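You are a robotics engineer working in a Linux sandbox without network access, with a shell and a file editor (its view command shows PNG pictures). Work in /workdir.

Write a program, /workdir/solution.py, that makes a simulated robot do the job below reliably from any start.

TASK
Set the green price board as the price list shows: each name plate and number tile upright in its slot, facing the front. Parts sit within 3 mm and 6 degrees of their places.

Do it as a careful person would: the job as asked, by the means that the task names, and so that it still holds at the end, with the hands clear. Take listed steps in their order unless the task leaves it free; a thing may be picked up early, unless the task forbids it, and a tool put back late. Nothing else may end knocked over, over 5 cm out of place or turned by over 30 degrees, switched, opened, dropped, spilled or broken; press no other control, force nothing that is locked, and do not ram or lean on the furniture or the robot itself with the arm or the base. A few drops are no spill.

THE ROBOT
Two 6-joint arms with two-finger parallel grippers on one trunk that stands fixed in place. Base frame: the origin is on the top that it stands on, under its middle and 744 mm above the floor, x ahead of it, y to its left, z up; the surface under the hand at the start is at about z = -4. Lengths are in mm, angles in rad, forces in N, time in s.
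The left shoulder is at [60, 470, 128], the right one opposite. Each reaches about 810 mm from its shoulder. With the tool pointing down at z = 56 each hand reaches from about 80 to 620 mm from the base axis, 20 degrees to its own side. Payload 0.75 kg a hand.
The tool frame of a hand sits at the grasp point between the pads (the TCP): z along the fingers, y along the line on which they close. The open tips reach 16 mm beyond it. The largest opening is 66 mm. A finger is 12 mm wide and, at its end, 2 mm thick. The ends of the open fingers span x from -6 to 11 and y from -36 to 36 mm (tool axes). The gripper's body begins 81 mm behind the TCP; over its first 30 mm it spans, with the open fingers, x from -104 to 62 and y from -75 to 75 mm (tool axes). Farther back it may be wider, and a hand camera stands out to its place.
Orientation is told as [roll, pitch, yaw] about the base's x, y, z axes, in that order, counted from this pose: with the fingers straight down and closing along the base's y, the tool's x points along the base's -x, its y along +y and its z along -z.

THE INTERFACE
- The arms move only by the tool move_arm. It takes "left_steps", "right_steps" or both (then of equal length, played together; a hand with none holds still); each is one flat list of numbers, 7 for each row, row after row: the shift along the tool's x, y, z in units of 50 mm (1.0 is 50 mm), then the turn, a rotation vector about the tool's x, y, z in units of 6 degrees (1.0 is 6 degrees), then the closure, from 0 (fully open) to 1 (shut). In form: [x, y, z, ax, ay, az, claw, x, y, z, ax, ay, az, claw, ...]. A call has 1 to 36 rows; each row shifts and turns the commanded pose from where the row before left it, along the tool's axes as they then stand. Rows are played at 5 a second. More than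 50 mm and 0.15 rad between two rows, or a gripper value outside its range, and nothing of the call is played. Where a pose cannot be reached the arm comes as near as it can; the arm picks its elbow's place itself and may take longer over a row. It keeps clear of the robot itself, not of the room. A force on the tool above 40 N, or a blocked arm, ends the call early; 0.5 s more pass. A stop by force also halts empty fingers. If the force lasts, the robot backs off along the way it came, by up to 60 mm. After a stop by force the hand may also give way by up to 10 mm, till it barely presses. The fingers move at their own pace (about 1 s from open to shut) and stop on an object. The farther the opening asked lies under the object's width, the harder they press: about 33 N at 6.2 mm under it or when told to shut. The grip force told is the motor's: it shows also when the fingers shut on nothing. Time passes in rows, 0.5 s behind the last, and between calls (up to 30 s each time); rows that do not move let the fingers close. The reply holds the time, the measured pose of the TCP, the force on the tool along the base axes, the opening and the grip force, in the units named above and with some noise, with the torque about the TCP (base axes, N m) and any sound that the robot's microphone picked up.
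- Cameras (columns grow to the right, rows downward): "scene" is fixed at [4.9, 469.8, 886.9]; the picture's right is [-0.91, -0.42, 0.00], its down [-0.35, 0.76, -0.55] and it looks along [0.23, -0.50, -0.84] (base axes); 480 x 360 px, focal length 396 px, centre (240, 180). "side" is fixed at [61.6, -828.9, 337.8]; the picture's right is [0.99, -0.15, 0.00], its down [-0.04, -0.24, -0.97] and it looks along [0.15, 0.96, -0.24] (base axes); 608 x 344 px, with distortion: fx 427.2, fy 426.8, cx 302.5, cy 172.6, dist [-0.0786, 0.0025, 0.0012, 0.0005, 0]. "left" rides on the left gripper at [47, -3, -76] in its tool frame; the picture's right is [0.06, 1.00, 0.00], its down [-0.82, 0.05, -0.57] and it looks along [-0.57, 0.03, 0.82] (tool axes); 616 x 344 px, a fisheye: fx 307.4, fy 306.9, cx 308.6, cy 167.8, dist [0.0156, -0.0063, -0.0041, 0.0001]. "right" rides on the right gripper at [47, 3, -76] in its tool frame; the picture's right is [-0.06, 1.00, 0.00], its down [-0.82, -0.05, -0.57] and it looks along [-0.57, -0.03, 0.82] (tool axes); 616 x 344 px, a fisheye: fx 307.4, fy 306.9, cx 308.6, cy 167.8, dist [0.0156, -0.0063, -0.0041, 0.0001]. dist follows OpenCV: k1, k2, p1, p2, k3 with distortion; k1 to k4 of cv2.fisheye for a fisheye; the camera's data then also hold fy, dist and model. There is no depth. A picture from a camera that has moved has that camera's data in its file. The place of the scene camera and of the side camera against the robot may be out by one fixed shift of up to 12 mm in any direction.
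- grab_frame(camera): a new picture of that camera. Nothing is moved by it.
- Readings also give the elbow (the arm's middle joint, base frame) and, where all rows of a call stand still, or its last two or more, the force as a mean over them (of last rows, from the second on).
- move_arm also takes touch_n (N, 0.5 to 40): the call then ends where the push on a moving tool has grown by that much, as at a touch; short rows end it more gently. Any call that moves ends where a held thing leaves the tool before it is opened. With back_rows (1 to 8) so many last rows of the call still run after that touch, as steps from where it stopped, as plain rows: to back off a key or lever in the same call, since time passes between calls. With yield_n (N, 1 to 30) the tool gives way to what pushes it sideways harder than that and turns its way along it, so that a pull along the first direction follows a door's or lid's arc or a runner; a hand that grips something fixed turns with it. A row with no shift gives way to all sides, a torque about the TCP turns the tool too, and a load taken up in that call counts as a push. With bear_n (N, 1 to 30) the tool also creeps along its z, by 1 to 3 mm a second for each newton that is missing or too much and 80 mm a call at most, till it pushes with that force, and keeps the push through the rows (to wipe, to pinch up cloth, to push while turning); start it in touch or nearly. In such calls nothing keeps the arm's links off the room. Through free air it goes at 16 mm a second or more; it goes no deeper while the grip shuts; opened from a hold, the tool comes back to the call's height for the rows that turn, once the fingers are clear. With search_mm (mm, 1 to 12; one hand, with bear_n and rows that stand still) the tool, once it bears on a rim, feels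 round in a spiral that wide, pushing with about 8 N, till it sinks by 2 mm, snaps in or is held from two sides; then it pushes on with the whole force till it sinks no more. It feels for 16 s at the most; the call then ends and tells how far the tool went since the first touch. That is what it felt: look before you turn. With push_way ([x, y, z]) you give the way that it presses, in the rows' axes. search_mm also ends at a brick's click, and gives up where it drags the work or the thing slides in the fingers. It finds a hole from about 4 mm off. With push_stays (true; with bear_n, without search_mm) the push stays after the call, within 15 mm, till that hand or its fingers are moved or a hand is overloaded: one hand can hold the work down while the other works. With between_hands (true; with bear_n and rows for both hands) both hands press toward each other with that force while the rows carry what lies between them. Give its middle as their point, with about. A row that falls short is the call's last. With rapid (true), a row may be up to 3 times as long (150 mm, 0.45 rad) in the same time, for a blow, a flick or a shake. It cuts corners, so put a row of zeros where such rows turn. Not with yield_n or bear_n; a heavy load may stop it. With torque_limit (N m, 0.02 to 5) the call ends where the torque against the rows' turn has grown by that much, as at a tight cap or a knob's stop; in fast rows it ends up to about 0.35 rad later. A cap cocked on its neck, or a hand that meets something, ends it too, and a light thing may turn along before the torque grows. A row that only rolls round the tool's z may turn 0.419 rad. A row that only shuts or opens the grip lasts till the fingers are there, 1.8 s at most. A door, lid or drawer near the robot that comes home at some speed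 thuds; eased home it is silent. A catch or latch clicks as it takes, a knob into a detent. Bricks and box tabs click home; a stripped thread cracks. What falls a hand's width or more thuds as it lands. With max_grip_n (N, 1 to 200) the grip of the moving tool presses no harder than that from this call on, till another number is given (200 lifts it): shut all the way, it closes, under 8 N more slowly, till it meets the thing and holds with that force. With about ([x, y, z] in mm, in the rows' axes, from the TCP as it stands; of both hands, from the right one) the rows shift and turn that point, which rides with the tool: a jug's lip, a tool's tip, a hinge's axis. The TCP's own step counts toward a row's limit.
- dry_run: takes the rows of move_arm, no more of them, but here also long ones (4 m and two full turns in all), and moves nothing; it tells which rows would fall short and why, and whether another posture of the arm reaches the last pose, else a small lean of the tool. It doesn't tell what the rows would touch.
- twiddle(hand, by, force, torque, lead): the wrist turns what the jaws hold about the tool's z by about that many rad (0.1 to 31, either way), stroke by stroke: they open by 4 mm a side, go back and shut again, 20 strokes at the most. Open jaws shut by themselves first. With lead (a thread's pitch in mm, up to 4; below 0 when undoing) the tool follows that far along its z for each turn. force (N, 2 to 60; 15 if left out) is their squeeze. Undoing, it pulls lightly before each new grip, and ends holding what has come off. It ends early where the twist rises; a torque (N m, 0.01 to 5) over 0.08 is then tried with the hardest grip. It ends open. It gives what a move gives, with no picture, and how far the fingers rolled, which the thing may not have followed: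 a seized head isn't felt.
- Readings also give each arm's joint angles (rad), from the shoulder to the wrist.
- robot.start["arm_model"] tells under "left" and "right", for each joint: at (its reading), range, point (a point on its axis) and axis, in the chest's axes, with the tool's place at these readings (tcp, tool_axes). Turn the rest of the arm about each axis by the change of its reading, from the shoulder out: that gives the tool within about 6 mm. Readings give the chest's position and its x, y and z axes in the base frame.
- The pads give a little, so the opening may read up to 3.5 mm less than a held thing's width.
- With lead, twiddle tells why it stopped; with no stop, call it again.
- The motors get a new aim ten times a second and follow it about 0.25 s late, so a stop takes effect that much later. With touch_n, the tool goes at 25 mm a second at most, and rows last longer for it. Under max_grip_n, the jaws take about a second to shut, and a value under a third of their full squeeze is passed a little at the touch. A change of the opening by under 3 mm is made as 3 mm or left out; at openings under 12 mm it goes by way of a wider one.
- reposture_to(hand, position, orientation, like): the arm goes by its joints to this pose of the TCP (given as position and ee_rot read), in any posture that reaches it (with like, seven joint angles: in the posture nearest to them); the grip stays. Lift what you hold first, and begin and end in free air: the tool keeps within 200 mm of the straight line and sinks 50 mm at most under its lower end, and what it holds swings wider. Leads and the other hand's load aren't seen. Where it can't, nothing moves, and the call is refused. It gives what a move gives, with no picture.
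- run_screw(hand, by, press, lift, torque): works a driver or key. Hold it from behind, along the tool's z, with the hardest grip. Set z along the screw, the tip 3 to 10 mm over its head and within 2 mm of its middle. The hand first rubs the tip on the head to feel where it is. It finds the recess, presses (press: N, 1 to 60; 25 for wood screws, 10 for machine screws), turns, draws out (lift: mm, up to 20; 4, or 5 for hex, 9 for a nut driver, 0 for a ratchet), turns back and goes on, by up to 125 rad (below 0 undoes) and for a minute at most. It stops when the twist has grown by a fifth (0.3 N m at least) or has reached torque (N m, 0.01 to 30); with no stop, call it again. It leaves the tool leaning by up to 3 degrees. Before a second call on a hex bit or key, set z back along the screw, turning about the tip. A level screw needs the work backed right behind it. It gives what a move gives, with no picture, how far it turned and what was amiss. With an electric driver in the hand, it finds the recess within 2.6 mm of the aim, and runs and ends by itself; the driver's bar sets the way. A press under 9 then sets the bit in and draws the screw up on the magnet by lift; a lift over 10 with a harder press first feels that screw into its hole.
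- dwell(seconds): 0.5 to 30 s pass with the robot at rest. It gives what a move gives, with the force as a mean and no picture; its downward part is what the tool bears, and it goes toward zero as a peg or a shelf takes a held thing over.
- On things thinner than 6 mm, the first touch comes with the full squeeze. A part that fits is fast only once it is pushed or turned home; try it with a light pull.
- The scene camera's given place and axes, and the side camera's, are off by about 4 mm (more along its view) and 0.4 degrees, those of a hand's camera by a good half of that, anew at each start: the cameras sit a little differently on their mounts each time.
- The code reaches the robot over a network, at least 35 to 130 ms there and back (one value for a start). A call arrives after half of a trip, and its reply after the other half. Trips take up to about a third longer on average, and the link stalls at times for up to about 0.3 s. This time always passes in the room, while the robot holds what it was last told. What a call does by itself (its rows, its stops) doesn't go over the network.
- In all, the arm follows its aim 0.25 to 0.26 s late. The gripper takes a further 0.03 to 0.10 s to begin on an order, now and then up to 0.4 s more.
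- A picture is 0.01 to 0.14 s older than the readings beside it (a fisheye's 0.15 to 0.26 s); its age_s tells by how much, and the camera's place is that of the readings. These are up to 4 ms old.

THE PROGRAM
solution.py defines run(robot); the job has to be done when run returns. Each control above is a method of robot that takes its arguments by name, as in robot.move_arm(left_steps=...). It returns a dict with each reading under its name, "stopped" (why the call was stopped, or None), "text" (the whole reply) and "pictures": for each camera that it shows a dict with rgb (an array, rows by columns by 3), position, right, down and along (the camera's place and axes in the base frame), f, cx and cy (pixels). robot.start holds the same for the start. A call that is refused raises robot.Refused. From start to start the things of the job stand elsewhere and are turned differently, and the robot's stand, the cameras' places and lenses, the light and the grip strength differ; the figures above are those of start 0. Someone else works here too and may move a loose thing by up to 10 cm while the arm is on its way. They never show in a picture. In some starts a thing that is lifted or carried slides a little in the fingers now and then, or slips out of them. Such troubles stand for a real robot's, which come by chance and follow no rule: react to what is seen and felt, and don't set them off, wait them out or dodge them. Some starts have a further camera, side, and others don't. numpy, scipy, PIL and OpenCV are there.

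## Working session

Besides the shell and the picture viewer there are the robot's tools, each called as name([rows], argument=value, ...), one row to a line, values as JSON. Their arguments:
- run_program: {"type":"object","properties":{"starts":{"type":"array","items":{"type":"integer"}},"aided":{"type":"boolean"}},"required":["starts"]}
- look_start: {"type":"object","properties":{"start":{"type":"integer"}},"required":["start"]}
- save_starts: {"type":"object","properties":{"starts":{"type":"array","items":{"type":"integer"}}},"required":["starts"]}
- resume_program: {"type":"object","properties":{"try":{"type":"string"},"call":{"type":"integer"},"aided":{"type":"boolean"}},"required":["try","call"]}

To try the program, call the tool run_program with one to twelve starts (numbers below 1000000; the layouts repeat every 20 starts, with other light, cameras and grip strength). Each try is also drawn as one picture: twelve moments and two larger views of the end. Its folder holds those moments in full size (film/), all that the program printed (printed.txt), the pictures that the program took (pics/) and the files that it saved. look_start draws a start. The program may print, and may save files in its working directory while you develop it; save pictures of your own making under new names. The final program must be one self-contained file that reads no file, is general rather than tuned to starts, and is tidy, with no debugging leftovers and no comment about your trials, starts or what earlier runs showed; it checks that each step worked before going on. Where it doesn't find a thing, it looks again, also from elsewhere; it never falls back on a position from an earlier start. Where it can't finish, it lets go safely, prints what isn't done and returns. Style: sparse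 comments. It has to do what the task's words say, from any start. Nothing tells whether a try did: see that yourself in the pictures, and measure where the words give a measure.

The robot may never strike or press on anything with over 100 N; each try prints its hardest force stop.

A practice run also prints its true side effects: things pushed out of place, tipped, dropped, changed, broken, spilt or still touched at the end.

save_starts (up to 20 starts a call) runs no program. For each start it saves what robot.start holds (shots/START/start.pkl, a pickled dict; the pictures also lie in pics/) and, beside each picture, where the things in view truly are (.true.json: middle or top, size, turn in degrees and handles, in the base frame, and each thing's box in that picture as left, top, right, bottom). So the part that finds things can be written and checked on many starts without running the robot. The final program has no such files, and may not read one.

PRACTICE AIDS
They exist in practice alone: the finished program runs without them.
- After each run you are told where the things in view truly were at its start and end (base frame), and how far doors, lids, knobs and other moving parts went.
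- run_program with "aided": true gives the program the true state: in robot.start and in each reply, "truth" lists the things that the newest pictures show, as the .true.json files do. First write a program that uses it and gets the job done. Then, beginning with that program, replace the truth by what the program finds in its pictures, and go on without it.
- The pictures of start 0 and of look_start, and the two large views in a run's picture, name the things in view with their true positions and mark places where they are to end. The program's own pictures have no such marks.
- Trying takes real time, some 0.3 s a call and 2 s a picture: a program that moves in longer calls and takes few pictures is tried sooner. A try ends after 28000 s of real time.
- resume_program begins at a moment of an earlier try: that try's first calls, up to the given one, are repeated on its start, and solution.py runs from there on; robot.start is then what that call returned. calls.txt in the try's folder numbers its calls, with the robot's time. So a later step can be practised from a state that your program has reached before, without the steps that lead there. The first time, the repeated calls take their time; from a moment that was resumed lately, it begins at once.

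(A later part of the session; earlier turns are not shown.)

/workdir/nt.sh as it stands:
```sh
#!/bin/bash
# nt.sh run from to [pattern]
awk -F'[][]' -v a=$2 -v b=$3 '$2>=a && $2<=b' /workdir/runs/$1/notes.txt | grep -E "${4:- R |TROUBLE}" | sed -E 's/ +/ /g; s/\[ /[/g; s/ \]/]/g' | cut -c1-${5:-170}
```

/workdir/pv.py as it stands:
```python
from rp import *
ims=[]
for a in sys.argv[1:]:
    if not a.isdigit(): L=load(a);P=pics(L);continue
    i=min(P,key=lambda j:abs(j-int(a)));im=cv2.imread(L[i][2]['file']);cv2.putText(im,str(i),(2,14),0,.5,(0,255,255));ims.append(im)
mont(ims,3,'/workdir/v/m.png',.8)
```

run_program(starts=[69,72,73,74], aided=true)

```text
start 69: the program ran to its end; ended at 1509 s after 596 calls; force stops 2, the hardest at 71 N; side effects: none; picture: runs/031_start69/film.png
truly, at the start (base frame, mm): price board middle [246.0, 67.0, 52.0], turned -78.0 degrees; kiwi name plate middle [378.0, 427.0, 55.0], turned -74.0 degrees; number zero tile middle [259.0, -163.0, 25.0], turned -84.0 degrees; number seven tile middle [355.0, -199.0, 45.0], turned -84.0 degrees; number five tile middle [314.0, -250.0, 35.0], turned -84.0 degrees; avocado name plate middle [246.0, 388.0, 25.0], turned -74.0 degrees; number one tile middle [268.0, -254.0, 25.0], turned -84.0 degrees; number four tile middle [309.0, -204.0, 35.0], turned -84.0 degrees; number eight tile middle [359.0, -245.0, 45.0], turned -84.0 degrees; lime name plate middle [290.0, 401.0, 35.0], turned -74.0 degrees; number zero tile middle [263.0, -209.0, 25.0], turned -84.0 degrees; number five tile middle [318.0, -296.0, 35.0], turned -84.0 degrees; number nine tile middle [364.0, -291.0, 45.0], turned -84.0 degrees; number six tile middle [350.0, -154.0,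 45.0], turned -84.0 degrees; number three tile middle [304.0, -158.0, 35.0], turned -84.0 degrees; price list middle [514.0, -11.0, 124.0], turned -74.0 degrees
truly, at the end (base frame, mm): price board middle [246.0, 67.0, 52.0], turned -78.0 degrees; kiwi name plate middle [179.0, 141.0, 30.0], turned -78.0 degrees; number zero tile middle [301.0, 48.0, 94.0], turned -78.0 degrees; number seven tile middle [355.0, -200.0, 45.0], turned -84.0 degrees; number five tile middle [314.0, -250.0, 35.0], turned -84.0 degrees; avocado name plate middle [231.0, 358.0, -5.0], turned -76.0 degrees; number one tile middle [252.0, 38.0, 62.0], turned -78.0 degrees; number four tile middle [309.0, -204.0, 35.0], turned -84.0 degrees; number eight tile middle [359.0, -245.0, 45.0], turned -84.0 degrees; lime name plate middle [331.0, 413.0, 35.0], turned -74.0 degrees; number zero tile middle [203.0, 27.0, 30.0], turned -78.0 degrees; number five tile middle [318.0, -296.0, 35.0], turned -84.0 degrees; number nine tile middle [364.0, -291.0, 45.0], turned -84.0 degrees; lemon name plate middle [375.0, 425.0, 45.0], turned -74.0 degrees; plate holder middle [350.0, 418.0, 16.0], turned -74.0 degrees; number two tile middle [273.0, -300.0, 25.0], turned -84.0 degrees
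101 advance [1] it is not seated
105 advance [1] the price board has moved
193 advance [5] no longer there: price board
217 advance [5] it is not seated
281 advance [9] it is not seated
283 advance [9] the price board has moved
311 advance [0] the plate holder has moved
424 advance [4] the fingers missed it
459 advance [4] the fingers missed it
467 advance [4] a fallen part cannot be gripped
491 advance [4] left arm: stopped in row 1 (left hand): the force on the tool passed its limit at 48 N (the readings
515 advance [4] left arm: stopped in row 1 (left hand): the force on the tool passed its limit at 71 N (the readings
540 advance [4] the fingers missed it
597 advance [4] the plate holder has moved
FAILED 597
calls 597 cpu 260

start 72: the program ran to its end; ended at 1286 s after 579 calls; force stops 0; side effects: none; picture: runs/031_start72/film.png
truly, at the start (base frame, mm): price board middle [366.0, 72.0, 55.0], turned -79.0 degrees; kiwi name plate middle [320.0, 359.0, 58.0], turned -106.0 degrees; number zero tile middle [331.0, -205.0, 28.0], turned -79.0 degrees; number seven tile middle [430.0, -231.0, 48.0], turned -79.0 degrees; number five tile middle [394.0, -286.0, 38.0], turned -79.0 degrees; avocado name plate middle [187.0, 398.0, 28.0], turned -106.0 degrees; number one tile middle [349.0, -295.0, 28.0], turned -79.0 degrees; number four tile middle [385.0, -241.0, 38.0], turned -79.0 degrees; number eight tile middle [439.0, -277.0, 48.0], turned -79.0 degrees; lime name plate middle [232.0, 385.0, 38.0], turned -106.0 degrees; number zero tile middle [340.0, -250.0, 28.0], turned -79.0 degrees; number five tile middle [404.0, -331.0, 38.0], turned -79.0 degrees; number nine tile middle [449.0, -322.0, 48.0], turned -79.0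 degrees; number three tile middle [376.0, -196.0, 38.0], turned -79.0 degrees; number six tile middle [421.0, -186.0, 48.0], turned -79.0 degrees; number two tile middle [358.0, -340.0, 28.0], turned -79.0 degrees
truly, at the end (base frame, mm): price board middle [366.0, 72.0, 55.0], turned -79.0 degrees; kiwi name plate middle [301.0, 148.0, 33.0], turned -79.0 degrees; number zero tile middle [331.0, -204.0, 28.0], turned -79.0 degrees; number seven tile middle [333.0, -22.0, 33.0], turned -79.0 degrees; number five tile middle [391.0, -286.0, 38.0], turned -79.0 degrees; avocado name plate middle [350.0, 157.0, 65.0], turned -79.0 degrees; number one tile middle [372.0, 43.0, 65.0], turned -79.0 degrees; number four tile middle [382.0, -241.0, 38.0], turned -79.0 degrees; number eight tile middle [439.0, -277.0, 48.0], turned -78.0 degrees; lime name plate middle [232.0, 385.0, 38.0], turned -106.0 degrees; number zero tile middle [340.0, -250.0, 28.0], turned -79.0 degrees; number five tile middle [432.0, -2.0, 97.0], turned -79.0 degrees; number six tile middle [421.0, -186.0, 48.0], turned -79.0 degrees; number three tile middle [376.0, -195.0, 38.0], turned -79.0 degrees; price list middle [625.0, 83.0, 128.0], turned -93.0 degrees; number two tile middle [358.0, -340.0, 28.0], turned -79.0 degrees
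100 advance [2] no longer there: price board
124 advance [2] it is not seated
223 advance [5] it is not seated
284 advance [10] out of reach
299 advance [10] it is not seated
347 advance [10] it is not seated
412 advance [0] no longer there: price board
428 advance [0] no longer there: price board
461 advance [0] it is not seated
572 advance [4] it is not seated
calls 580 cpu 142

start 73: the program ran to its end; ended at 1287 s after 544 calls; force stops 0; side effects: none; picture: runs/031_start73/film.png
truly, at the start (base frame, mm): price board middle [324.0, 28.0, 57.0], turned -89.0 degrees; kiwi name plate middle [327.0, 380.0, 60.0], turned -59.0 degrees; number zero tile middle [116.0, -162.0, 30.0], turned -84.0 degrees; number seven tile middle [213.0, -198.0, 50.0], turned -84.0 degrees; number five tile middle [172.0, -249.0, 40.0], turned -84.0 degrees; avocado name plate middle [208.0, 310.0, 30.0], turned -59.0 degrees; number one tile middle [126.0, -253.0, 30.0], turned -84.0 degrees; number four tile middle [167.0, -203.0, 40.0], turned -84.0 degrees; number eight tile middle [217.0, -244.0, 50.0], turned -84.0 degrees; lime name plate middle [248.0, 333.0, 40.0], turned -59.0 degrees; number zero tile middle [121.0, -208.0, 30.0], turned -84.0 degrees; number five tile middle [176.0, -294.0, 40.0], turned -84.0 degrees; number nine tile middle [222.0, -290.0, 50.0], turned -84.0 degrees; number six tile middle [208.0, -152.0, 50.0], turned -84.0 degrees; number three tile middle [162.0, -157.0, 40.0], turned -84.0 degrees; tile holder middle [169.0, -226.0, 16.0], turned -84.0 degrees
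truly, at the end (base frame, mm): price board middle [324.0, 28.0, 57.0], turned -89.0 degrees; kiwi name plate middle [272.0, 114.0, 35.0], turned -89.0 degrees; number zero tile middle [116.0, -162.0, 30.0], turned -84.0 degrees; number seven tile middle [275.0, -59.0, 35.0], turned -89.0 degrees; number five tile middle [172.0, -249.0, 40.0], turned -84.0 degrees; avocado name plate middle [335.0, 114.0, 73.0], turned -89.0 degrees; number one tile middle [324.0, -2.0, 67.0], turned -90.0 degrees; number four tile middle [167.0, -203.0, 40.0], turned -84.0 degrees; number eight tile middle [217.0, -244.0, 50.0], turned -84.0 degrees; lime name plate middle [248.0, 333.0, 40.0], turned -59.0 degrees; number zero tile middle [274.0, -2.0, 35.0], turned -89.0 degrees; number five tile middle [176.0, -295.0, 40.0], turned -84.0 degrees; number nine tile middle [222.0, -290.0, 50.0], turned -84.0 degrees; lemon name plate middle [287.0, 357.0, 50.0], turned -59.0 degrees; plate holder middle [267.0, 345.0, 21.0], turned -59.0 degrees; price list middle [577.0, -18.0, 129.0], turned -88.0 degrees
101 advance [1] it is not seated
137 advance [1] no longer there: price board
163 advance [1] it is not seated
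170 advance [1] the price board has moved
234 advance [2] no longer there: tile holder
258 advance [2] it is not seated
327 advance [5] it is not seated
340 drop [33, 0] no longer there: plate holder
395 advance [4] the price board has moved
423 advance [4] the fingers missed it
450 advance [4] the fingers missed it
476 advance [4] the fingers missed it
502 advance [4] the fingers missed it
510 advance [4] a fallen part cannot be gripped
519 advance [4] the price board has moved
545 advance [4] the fingers missed it
FAILED 545
calls 545 cpu 181

start 74: the program ran to its end; ended at 1071 s after 472 calls; force stops 0; side effects: none; picture: runs/031_start74/film.png
truly, at the start (base frame, mm): price board middle [303.0, 13.0, 54.0], turned -100.0 degrees; kiwi name plate middle [386.0, 333.0, 57.0], turned -91.0 degrees; number zero tile middle [343.0, -278.0, 27.0], turned -86.0 degrees; number seven tile middle [438.0, -317.0, 47.0], turned -86.0 degrees; number five tile middle [396.0, -366.0, 37.0], turned -86.0 degrees; avocado name plate middle [248.0, 335.0, 27.0], turned -91.0 degrees; number one tile middle [350.0, -370.0, 27.0], turned -86.0 degrees; number four tile middle [392.0, -320.0, 37.0], turned -86.0 degrees; number eight tile middle [442.0, -362.0, 47.0], turned -86.0 degrees; lime name plate middle [294.0, 334.0, 37.0], turned -91.0 degrees; number zero tile middle [346.0, -324.0, 27.0], turned -86.0 degrees; number five tile middle [399.0, -412.0, 37.0], turned -86.0 degrees; number nine tile middle [445.0, -408.0, 47.0], turned -86.0 degrees; number two tile middle [353.0, -415.0, 27.0], turned -86.0 degrees; number three tile middle [389.0, -274.0, 37.0], turned -86.0 degrees; number six tile middle [435.0, -271.0, 47.0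], turned -86.0 degrees
truly, at the end (base frame, mm): price board middle [303.0, 13.0, 54.0], turned -100.0 degrees; kiwi name plate middle [386.0, 333.0, 57.0], turned -91.0 degrees; number zero tile middle [248.0, -8.0, 32.0], turned -100.0 degrees; number seven tile middle [238.0, -62.0, 32.0], turned -100.0 degrees; number five tile middle [396.0, -366.0, 37.0], turned -86.0 degrees; avocado name plate middle [319.0, 97.0, 64.0], turned -100.0 degrees; number one tile middle [347.0, -370.0, 27.0], turned -86.0 degrees; number four tile middle [392.0, -320.0, 37.0], turned -85.0 degrees; number eight tile middle [442.0, -362.0, 47.0], turned -86.0 degrees; lime name plate middle [368.0, 89.0, 96.0], turned -100.0 degrees; number zero tile middle [346.0, -323.0, 27.0], turned -85.0 degrees; number five tile middle [231.0, -103.0, 32.0], turned -100.0 degrees; number nine tile middle [445.0, -408.0, 47.0], turned -86.0 degrees; number two tile middle [354.0, -415.0, 27.0], turned -86.0 degrees; number three tile middle [389.0, -274.0, 37.0], turned -86.0 degrees; price list middle [610.0, 4.0, 127.0], turned -82.0 degrees
111 advance [1] it is not seated
144 advance [2] the tile holder has moved
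226 advance [2] it is not seated
230 advance [2] the price board has moved
234 advance [2] the price board has moved
317 advance [3] it is not seated
396 advance [4] it is not seated
465 advance [8] it is not seated
calls 473 cpu 123
```

```bash
cd /workdir; ./nt.sh 031_start69 370 545 " R |TROUBLE" 165 | grep -v way_round; echo; ./nt.sh 031_start73 375 480 " R |TROUBLE" 165 | grep -v way_round; python3 pv.py 031_start69 400 402 431 031_start73 401 403 429
```

```text
[375] creep R miss [0.3 0.4 -8.4] F[-1.4 -1.2 10.4]
[377] drag R True to [245.9 362.9 19.8]
[385] R locate 4.0 [253.5 374.6 19.8] tilt 75 yaw 107 up[0. 1. 0.3] true avocado name [3.5 2.4 -0.8] tilt 76 yaw -74.0
[385] picks R 0 
[396] creep R miss [-0. -0.1 -6.8] F[-1.8 2.1 10.8]
[398] drag R True to [240.7 359.3 19.8]
[402] R MOVED plate holder 57 
[406] R locate 4.0 [243.1 364.9 20.9] tilt 105 yaw -73 up[0. 1. -0.3] true avocado name [4.9 0.1 -7.9] tilt 90 yaw -74.0
[406] picks R 3 left span 52.0 upright False pad [54. 0. 26.] z [0.2 0.1 -1.] gap 61.0
[420] creep R miss [-0.1 -0.3 0.] F[-1.6 1.7 0.6]
[423] attempt TROUBLE advance [4] the fingers missed it
[431] R locate 3.0 [252.4 367.9 22.9] tilt 81 yaw 111 up[-0. 1. 0.2] true avocado name [5.6 0.1 -9.9] tilt 90 yaw -70.0
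[431] drag R False to [252.4 367.9 22.9]
[431] picks R 48 left span 52.0 upright False pad [-25.7 -0.8 26.] z [0.1 0.3 -1.] gap 63.0
[455] creep R miss [0.2 -0.2 -0.4] F[0.5 -0.3 1.5]
[458] attempt TROUBLE advance [4] the fingers missed it
[466] R locate 2.4 [264.8 371.5 28.1] tilt 81 yaw 106 up[-0.1 1. 0.1] true avocado name [8.2 2.5 -15.1] tilt 90 yaw -70.0
[466] drag R False to [264.8 371.5 28.1]
[466] picks R 0 
[466] attempt TROUBLE advance [4] a fallen part cannot be gripped
[475] R locate 2.3 [264.1 377.3 26.8] tilt 94 yaw -74 up[0.1 1. -0.1] true avocado name [8.9 -3.3 -13.8] tilt 90 yaw -70.0
[475] picks R 15 left span 52.0 upright False pad [60. 0. 26.] z [0.1 -0.1 -1.] gap 63.0
[488] creep R miss [-0.7 -0.1 -1.9] F[-8.1 -0.1 16.1]
[490] attempt TROUBLE advance [4] left arm: stopped in row 1 (left hand): the force on the tool passed its limit at 48 N (the readings are from after the stop); the 
[499] R locate 2.2 [265.7 377.5 29.1] tilt 95 yaw 104 up[-0.1 -1. -0.1] true avocado name [10.3 -2.5 -16.1] tilt 90 yaw -71.0
[499] drag R False to [265.7 377.5 29.1]
[499] picks R 14 left span 52.0 upright False pad [60. 0. 26.] z [0.1 -0.1 -1.] gap 63.0
[512] creep R miss [-0.7 -0. -1.7] F[-5.8 0.4 14.3]
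[514] attempt TROUBLE advance [4] left arm: stopped in row 1 (left hand): the force on the tool passed its limit at 71 N (the readings are from after the stop); the 
[523] R locate 2.3 [269.5 379.7 27.2] tilt 97 yaw -80 up[0.1 1. -0.1] true avocado name [12.5 -4.7 -14.2] tilt 90 yaw -72.0
[523] drag R False to [269.5 379.7 27.2]
[523] picks R 14 left span 52.0 upright False pad [60. 0. 26.] z [0.1 -0.1 -1.] gap 63.0
[536] creep R miss [-0.2 0.2 -0.6] F[-0.3 -0.7 4.1]
[539] attempt TROUBLE advance [4] the fingers missed it

[379] seize R left o4.8 True pad [-41. 0. 34.2] F[-0.2 -0.7 2.2]
[382] R DROP 0.9732955808638412
[390] R locate 4.1 [336.3 114.7 73.2] tilt 32 yaw -89 up[-0. -0.5 0.8] true avocado name [-1.3 -0.7 -0.2] tilt 33 yaw -89.0
[390] picks R 21 left span 6.0 upright False pad [-57. 0. 44.] z [-0. 0. -1.] gap 24.0
[391] R MOVED price board 58 
[394] attempt TROUBLE advance [4] the price board has moved
[398] R MOVED tile holder 43 
[402] R locate 4.3 [336.3 114.7 73.1] tilt 32 yaw -89 up[-0. -0.5 0.8] true avocado name [-1.3 -0.7 -0.1] tilt 33 yaw -89.0
[402] drag R False to [336.3 114.7 73.1]
[402] picks R 21 left span 6.0 upright False pad [-57. 0. 44.] z [-0. 0. -1.] gap 24.0
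[419] creep R miss [0.2 -0.3 -4.] F[-0.5 0.4 14.7]
[422] attempt TROUBLE advance [4] the fingers missed it
[430] R locate 4.3 [336.3 114.6 73.] tilt 33 yaw -89 up[0. -0.5 0.8] true avocado name [-1.3 -0.6 -0.] tilt 33 yaw -89.0
[430] drag R False to [336.3 114.6 73.]
[430] picks R 21 left span 6.0 upright False pad [-57. 0. 44.] z [-0. -0. -1.] gap 24.0
[446] creep R miss [-1. 0.3 -4.] F[-1.3 3.3 13.1]
[449] attempt TROUBLE advance [4] the fingers missed it
[457] R locate 4.3 [336.3 114.8 73.1] tilt 148 yaw -89 up[0. 0.5 -0.8] true avocado name [-1.3 -0.8 -0.1] tilt 33 yaw -89.0
[457] drag R False to [336.3 114.8 73.1]
[457] picks R 21 left span 6.0 upright False pad [-57. 0. 44.] z [-0. -0. -1.] gap 24.0
[472] creep R miss [-0.3 -0. -4.1] F[0.3 -1.1 9.5]
[475] attempt TROUBLE advance [4] the fingers missed it
```

View /workdir/v/m.png

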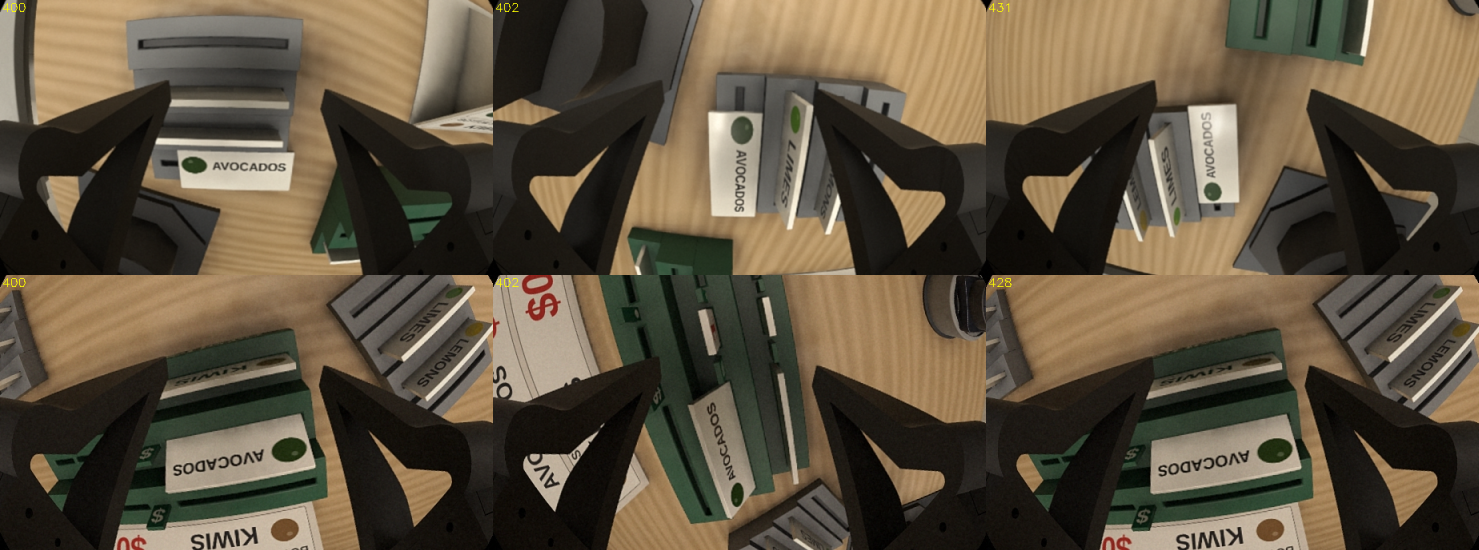

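```bash
cd /workdir && wc -l src/*.py && ls runs | tail -5
```

```text
   131 src/1_geometry.py
   414 src/2_vision.py
   250 src/3_world.py
   215 src/4_arm.py
   106 src/5_reading.py
   127 src/6_stray.py
   278 src/7_rescue.py
   342 src/8_task.py
     2 src/am.py
   123 src/dev.py
     7 src/x1.py
    21 src/x2.py
    60 src/x3.py
    31 src/x4.py
    31 src/x5.py
    18 src/x6.py
    19 src/x7.py
    11 src/x8.py
    47 src/x9.py
  2233 total
030_start201
031_start69
031_start72
031_start73
031_start74
```

```bash
cd /workdir && cat src/7_rescue.py
```

```text
# The gripper's body more closely: its rail, the bracket on one side and the camera on the other.
CROSS = np.vstack([corners(range(-36, 35, 7), range(-84, 85, 7), [-88]), corners(range(-104, -36, 7), range(-21, 22, 7), [-81]),
                   corners(range(36, 65, 7), [-12, -4, 4, 12], [-70])])
HUB = corners([-35, 0, 35], [-35, 0, 35], [-110, -200])
HALF_TURNS = [np.eye(4)] + [MIDDLE @ turn(axis, np.pi) @ inv(MIDDLE) for axis in "xyz"]


@functools.lru_cache
def hand_shell(opening):
    """Points all over the fingers and the gripper's body."""
    points = []
    for z in np.linspace(-78, 15, 32):
        low, high, back = (np.interp(z, [-50, -35, 15], v) for v in ([-34, -20, -3], [28, 20, 10], [30, 25, 2]))
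        points.append(corners(np.linspace(low, high, 7), opening / 2 + np.linspace(0, back, 3), [z]))
    fingers = np.vstack(points)
    return np.vstack([fingers, fingers * [1, -1, 1]] + [CROSS - [0, 0, z] for z in (0, 20, 40)])


def any_grips(part):
    """Grips from all sides on a part's faces or edges, each with the width that it spans."""
    size = np.array([part.width, THICK, TALL])
    for axis, closing in enumerate((turn("z", np.pi / 2), np.eye(4), turn("x", np.pi / 2))):
        reach = np.maximum(size / 2 - 8, 0) * (np.arange(3) != axis)
        spots = corners(*(np.linspace(-r, r, 1 + 2 * int(np.ceil(r / 14))) for r in reach))
        for spot, angle, way in itertools.product(spots if size[axis] < WIDE else (), range(0, 360, 15), (0, np.pi)):
            grip = MIDDLE @ shift(*spot) @ closing @ turn("y", angle * DEG) @ turn("z", way) @ shift(*-PAD)
            if apply(inv(grip), part.corners)[:, 2].min() > -45:
                yield from ((grip @ shift(x), size[axis]) for x in ((0,) if axis == 1 else (0, 3, -3)))


def upright_grips(part):
    return [grip_pose(part, way, lean) for lean in sorted(range(-36, 37, 6), key=abs) for way in (1, -1)]


class Rescue:
    """Gets a part that is out of place back into a grip by which it can be put into a slot."""

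    def __init__(self, job, part, slot):
        self.job, self.world, self.part, self.slot = job, job.world, part, slot

    def peer(self, arm, pose):
        self.job.use(arm)
        shot = arm.peer(pose)
        for thing in self.world.things:
            self.world.track(arm, shot, thing)
            # The part may hide what it lies on, so a thing counts as moved only if it shows elsewhere.
            if not thing.found and self.world.discover(arm, shot, thing):
                raise Trouble(f"the {thing.name} has moved")
            thing.found = True
        return shot

    def circuit(self, spot):
        """An arm's views of the spot from all round."""
        rounds = []
        for arm in sorted(self.job.arms, key=lambda arm: -arm.outward * spot[1]):
            poses = []
            for yaw in range(0, 360, 15):
                hands = (shift(*spot) @ turn("z", yaw * DEG) @ turn("y", lean * DEG) @ DOWN
                         @ shift(*(far, 0, -far) - arm.mount[:3, 3]) for lean in (12, 28, -6) for far in range(155, 260, 15))
                pose = next((hand for hand in hands if self.job.ease(arm, [hand]) > 0.1
                             and self.world.headroom(apply(hand, hand_points(WIDE)), 25) > 70), None)
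                if pose is not None:
                    poses.append((self.world.joints(arm, pose)[0][5], arm, pose))
            rounds.append(sorted(poses, key=lambda entry: entry[0]))
        poses = max(rounds, key=len)
        return [poses[int(k)][1:] for k in np.linspace(0.1, 0.9, 4) * len(poses) if poses]

    def search(self):
        """The part's pose, from pictures about the place where it was last, or else of the whole table."""
        spot, traces = self.part.spot.copy(), []
        spot[2] = self.world.level + 20 - 0.6 * self.world.headroom(spot[None] * [1, 1, 0], 20)
        table = [(arm, arm.station(*place)) for arm in self.job.arms for place in LOOKOUTS[0] + LOOKOUTS[2]]
        views, scatter = self.circuit(spot), 130
        for _ in range(6):
            traces += [Trace(self.world, arm, self.peer(arm, pose)) for arm, pose in views or table]
            pose, clarity = locate(self.world, traces, self.part, spot, scatter)
            middle = (pose @ MIDDLE)[:3, 3]
            self.part.clues = 0.1 * np.array([(pose @ half)[2, 2] for half in HALF_TURNS])
            half = self.way_round([(trace.shot, inv(trace.camera) @ pose) for trace in traces])
            if np.linalg.norm((middle - spot) * [1, 1, 0.4]) > 50:
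                spot, views = middle, self.circuit(middle)
            elif clarity + max(0, self.part.clues[0]) > 0.8:
                self.part.spot = middle
                return pose @ half
            elif scatter < 1000:
                views, scatter = table, 1000
            else:
                break
        self.part.spot = None
        raise Trouble("a fallen part is not to be found")

    def way_round(self, views):
        """The half turn that makes the part's print fit the (shot, view) pairs best."""
        for shot, view in views:
            self.part.clues += [self.part.face.evidence(shot, view @ half @ shift(y=-THICK / 2)) for half in HALF_TURNS]
        best = self.part.clues.argmax()
        self.part.clues = self.part.clues[np.arange(4) ^ best]
        return HALF_TURNS[best]

    def use_of(self, arm, grip):
        """2 if the arm can put the part into its slot by this grip, 1 if only into another one."""
        slots = (slot for slot in [self.slot] + self.world.vacancies(self.part)
                 if self.job.ease(arm, self.job.docking(slot, self.part, inv(grip))) > 0.05)
        return {self.slot: 2, None: 0}.get(next(slots, None), 1)

    def picks(self, stand, relief):
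        """Ways to lift the part, the best first."""
        options = [(grip, THICK, True) for grip in upright_grips(self.part) if self.part.certain()]
        found = []
        for grip, span, upright in options + [(*option, False) for option in any_grips(self.part)]:
            # Fingers that shut on the faces of a leaning part turn it square to them.
            lean = np.clip(np.arcsin((stand @ grip)[2, 1] * 0.999), -0.6, 0.6)
            for skew in (0, lean / 2, lean) if span == THICK and abs(lean) > 0.15 else (0,):
                pose = stand @ grip @ shift(*PAD) @ turn("x", skew) @ shift(*-PAD)
                gap = span + 7 + round(12 * abs(skew))
                room = (pose[2, 2] < -0.7 and relief.room([pose @ shift(z=-4)], span + 1)
                        and relief.room([pose @ shift(z=-z) for z in (4, 20, 45)], gap))
                for arm in self.job.arms if room else ():
                    poses = [pose @ shift(z=-70), pose, shift(z=60) @ pose]
                    ease = self.job.ease(arm, poses, HUB)
                    use = self.use_of(arm, grip) if upright and ease > 0 else 0
                    if ease > 0 and (use or not upright):
                        off_centre = np.linalg.norm(apply(inv(MIDDLE) @ grip, PAD)) * (span > THICK)
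                        merit = (room + 3 * min(ease, 0.3) - 4 * pose[2, 2] - 0.02 * off_centre - 3 * abs(skew)
                                 + 1.5 * use + (grip[2, 2] > -0.2))
                        found.append((merit, arm, poses, gap + 2 * room - 2, grip, span, upright))
        return [entry[1:] for entry in sorted(found, key=lambda entry: -entry[0])]

    def pick_up(self):
        """Finds the part and lifts it, or first draws it elsewhere, unless it stands in a slot as it should."""
        stand, relief = self.search(), Relief(self.world)
        fumbled, self.part.fumbled = self.part.fumbled, False
        for slot in self.world.vacancies(self.part):
            off = untwist(inv(self.world.seat(slot) @ MIDDLE) @ stand @ MIDDLE)
            if np.linalg.norm(off[:3]) < 2.2 and np.linalg.norm(off[3:]) < 4 * DEG:
                slot.part, self.part.spot = self.part, None
                return
        if not any(step(stand, relief) for step in (self.lift, self.drag)[::-1 if fumbled else 1]):
            raise Trouble("a fallen part cannot be gripped")

    def approach(self, arm, pose):
        """Takes a last picture from the pose; returns how much it corrects the place of the nearest thing."""
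        near = min(self.world.things, key=lambda thing: np.linalg.norm((self.world.pose(thing) - pose)[:2, 3]))
        before = self.world.pose(near)
        self.peer(arm, pose)
        return self.world.pose(near) @ inv(before)

    def lift(self, stand, relief):
        for arm, poses, gap, grip, span, upright in self.picks(stand, relief)[:20]:
            if self.job.reaches(arm, poses):
                self.part.fumbled = True
                goal = self.approach(arm, poses[0]) @ poses[1]
                arm.gap = gap
                outside = goal @ shift(z=max(apply(inv(grip), self.part.corners)[:, 2].min() - 21, -35))
                arm.glide([outside], 15)
                arm.settle(outside, PAD)
                arm.creep(goal, 7)
                arm.seize(self.part, goal, grip, span, upright)
                arm.rise(60, 8)
                self.part.fumbled = False
                return True
        return False

    def drags(self, stand, relief):
        """Level shifts of the part that nothing is in the way of, each with its promise for a grip."""
        size = np.array([self.part.width, THICK, TALL])
        body = apply(stand @ MIDDLE, corners(np.linspace(-0.47, 0.47, 9), [0], np.linspace(-0.47, 0.47, 7)) * size)
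        steep = [(stand @ grip, span) for grip, span in any_grips(self.part) if (stand @ grip)[2, 2] < -0.93][::3]
        for heading in range(0, 360, 10):
            for far in range(5, 130, 5):
                move = far * turn("z", heading * DEG)[:3, 0]
                sink = relief.above(relief.core, body + move).min()
                if sink < -1:
                    break
                if far in (20, 45, 80, 125):
                    there = shift(*move[:2], 7 - max(sink, 3))
                    grips = sum(relief.room([there @ pose], span + 7) for pose, span in steep)
                    reach = min(np.linalg.norm((body.mean(0) + move - arm.chain.shoulder)[:2]) for arm in self.job.arms)
                    yield np.log1p(grips) - abs(reach - np.clip(reach, 210, 500)) / 12 - far / 100 - sink / 40, move

    def drag(self, stand, relief):
        """Presses the shut fingers on the part and draws it to where it can be gripped."""
        size, found = np.array([self.part.width, THICK, TALL]), []
        up = np.eye(3)[abs(stand[2, :3]).argmax()] * np.sign(stand[2, :3])
        for promise, move in 60 * sorted(self.drags(stand, relief), key=lambda entry: -entry[0])[:25]:
            aside = RANDOM.uniform(-1, 1, 3) * np.maximum(size / 2 - 7, 0) * (up == 0)
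            hand = twist([0, 0, 0, *RANDOM.normal(0, 0.2, 2), 0]) @ turn("z", RANDOM.uniform(0, 2 * np.pi)) @ DOWN
            touch = shift(*apply(stand @ MIDDLE, aside + up * size / 2)) @ hand @ shift(*-TIP)
            path = [shift(*share * move) @ touch for share in np.linspace(0, 1, 9)]
            for arm in self.job.arms:
                ease = self.job.ease(arm, path[::8], HUB)
                room = ease > 0 and relief.room(path, 0)
                if room:
                    found.append((promise + room + 10 * min(ease, 0.3) - np.linalg.norm(aside) / 30, arm, touch, move))
        for _, arm, start, move in sorted(found, key=lambda entry: -entry[0])[:40]:
            if self.job.reaches(arm, [shift(z=70) @ start, start, shift(*move) @ start]):
                start = self.approach(arm, shift(z=70) @ start) @ start
                arm.set_gap(0.0)
                arm.glide([shift(z=8) @ start], 12)
                pressed = arm.creep(shift(z=-6) @ start, 5)
                arm.glide([pressed, shift(*move) @ pressed], 6, free=False)
                self.part.spot = self.part.spot + move
                arm.rise(70)
                return True
        return False

    def takeovers(self, giver, taker):
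        """The taker's grips that keep clear of the giver: from the top if they are of use, else from below."""
        tree = cKDTree(apply(inv(giver.hold), hand_shell(giver.opening + 10)))
        grips = [shift(z=z) @ grip for z in (0, 4) for grip in upright_grips(self.part)]
        below = [shift(z=abs(lean) / 30 - 8) @ HALF_TURNS[2] @ grip_pose(self.part, way, lean)
                 for lean in (0, 30, -30, 60, -60, 90, -90) for way in (1, -1)]
        options = [(self.use_of(taker, grip), grip, True) for grip in grips] + [(0.5, grip, False) for grip in below]
        for use, grip, upright in sorted(options, key=lambda option: -option[0]):
            if use and tree.query(apply(grip, hand_shell(NARROW)))[0].min() > 6:
                yield grip, upright

    def meeting(self, giver, taker, grip):
        """Where the giver should hold the part for this grip, and from where the taker looks at it first."""
        hand, found = inv(giver.hold), []
        level = frame(Rotation.align_vectors([(0, -giver.outward, 0)], [(hand - grip)[:3, 2]])[0].as_matrix())
        side = np.sign(grip[:3, 1] @ (hand[:3, 2] - [0, 0.3, 0]))
        for x, spin, slant in itertools.product((220, 320), range(0, 360, 15), (35, 50)):
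            stand = shift(x, 0, 310) @ turn("y", spin * DEG) @ level @ inv(MIDDLE)
            beside = stand @ frame(grip[:3, :3], MIDDLE[:3, 3]) @ turn("x", side * slant * DEG) @ shift(35, 0, -80)
            poses = [beside, stand @ grip @ shift(z=-70), stand @ grip]
            swing = np.ptp([self.world.joints(taker, pose)[0] for pose in poses], axis=0).max()
            ease = min(self.job.ease(giver, [stand @ hand, stand @ hand @ shift(z=-70)]), self.job.ease(taker, poses))
            if ease > 0.05 and swing < 2:
                found.append((min(ease, 0.5) - 0.2 * (stand @ (hand + grip))[2, 2] + RANDOM.random() / 5, stand, beside))
        return max(found, key=lambda entry: entry[0])[1:] if found else None

    def sight(self, giver, taker, beside):
        """The pose of the part in the giver's fingers as the taker sees it, and the half turn that it is out by."""
        taker.gap = WIDE
        taker.travel(shift(y=110 * taker.outward) @ beside)
        taker.glide([beside])
        shot, camera = taker.shoot(), self.world.camera(taker)
        view = inv(camera) @ giver.pose() @ giver.hold
        fingers = apply(inv(giver.hold), hand_shell(giver.opening))
        before = (fingers[:, 1] * np.sign(inv(view)[1, 3]) > 2) & (np.linalg.norm(fingers - MIDDLE[:3, 3], axis=1) < 75)
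        if giver.opening < 2 * THICK:
            shot.hide([cv2.convexHull(shot.project(apply(view, fingers[before])).astype(np.int32))[:, 0]])
        shot.any_background = True
        doubt = spread(shift(*apply(view, MIDDLE[:3, 3])), (4, 4, 0.7), 2)
        for slide in (0, 6, 12):
            fit = Fit(shot, self.part.solid, view, doubt + spread(view @ MIDDLE, (slide, 0, slide), (0, slide / 2, 0)))
            if fit.quality > 0.6 + slide / 100:
                return camera @ fit.view, self.way_round([(shot, fit.view)])
        return camera @ view, HALF_TURNS[0]

    def hand_over(self, giver):
        """Passes the part to the other arm, unless that sees it the other way round."""
        taker = next(arm for arm in self.job.arms if arm is not giver)
        plans = ((self.meeting(giver, taker, grip), grip, upright) for grip, upright in self.takeovers(giver, taker))
        meeting, grip, upright = next((plan for plan in plans if plan[0]), (None, None, None))
        if not meeting:
            raise Trouble("the arms cannot pass it on")
        self.job.use(giver)
        giver.travel(meeting[0] @ inv(giver.hold))
        stand, half = self.sight(giver, taker, meeting[1])
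        if half is not HALF_TURNS[0]:
            giver.hold = giver.hold @ half
            return
        goal = stand @ grip
        taker.gap = NARROW
        taker.glide([goal @ shift(z=-70)])
        try:
            taker.glide([goal], 12)
            taker.settle(goal, PAD)
            taker.seize(self.part, goal, grip, THICK, upright)
            giver.part = None
            giver.set_gap(min(giver.opening + 14, WIDE))
        finally:
            free = giver if taker.part else taker
            free.glide([free.pose() @ shift(z=-70)], 15, free=False)
```

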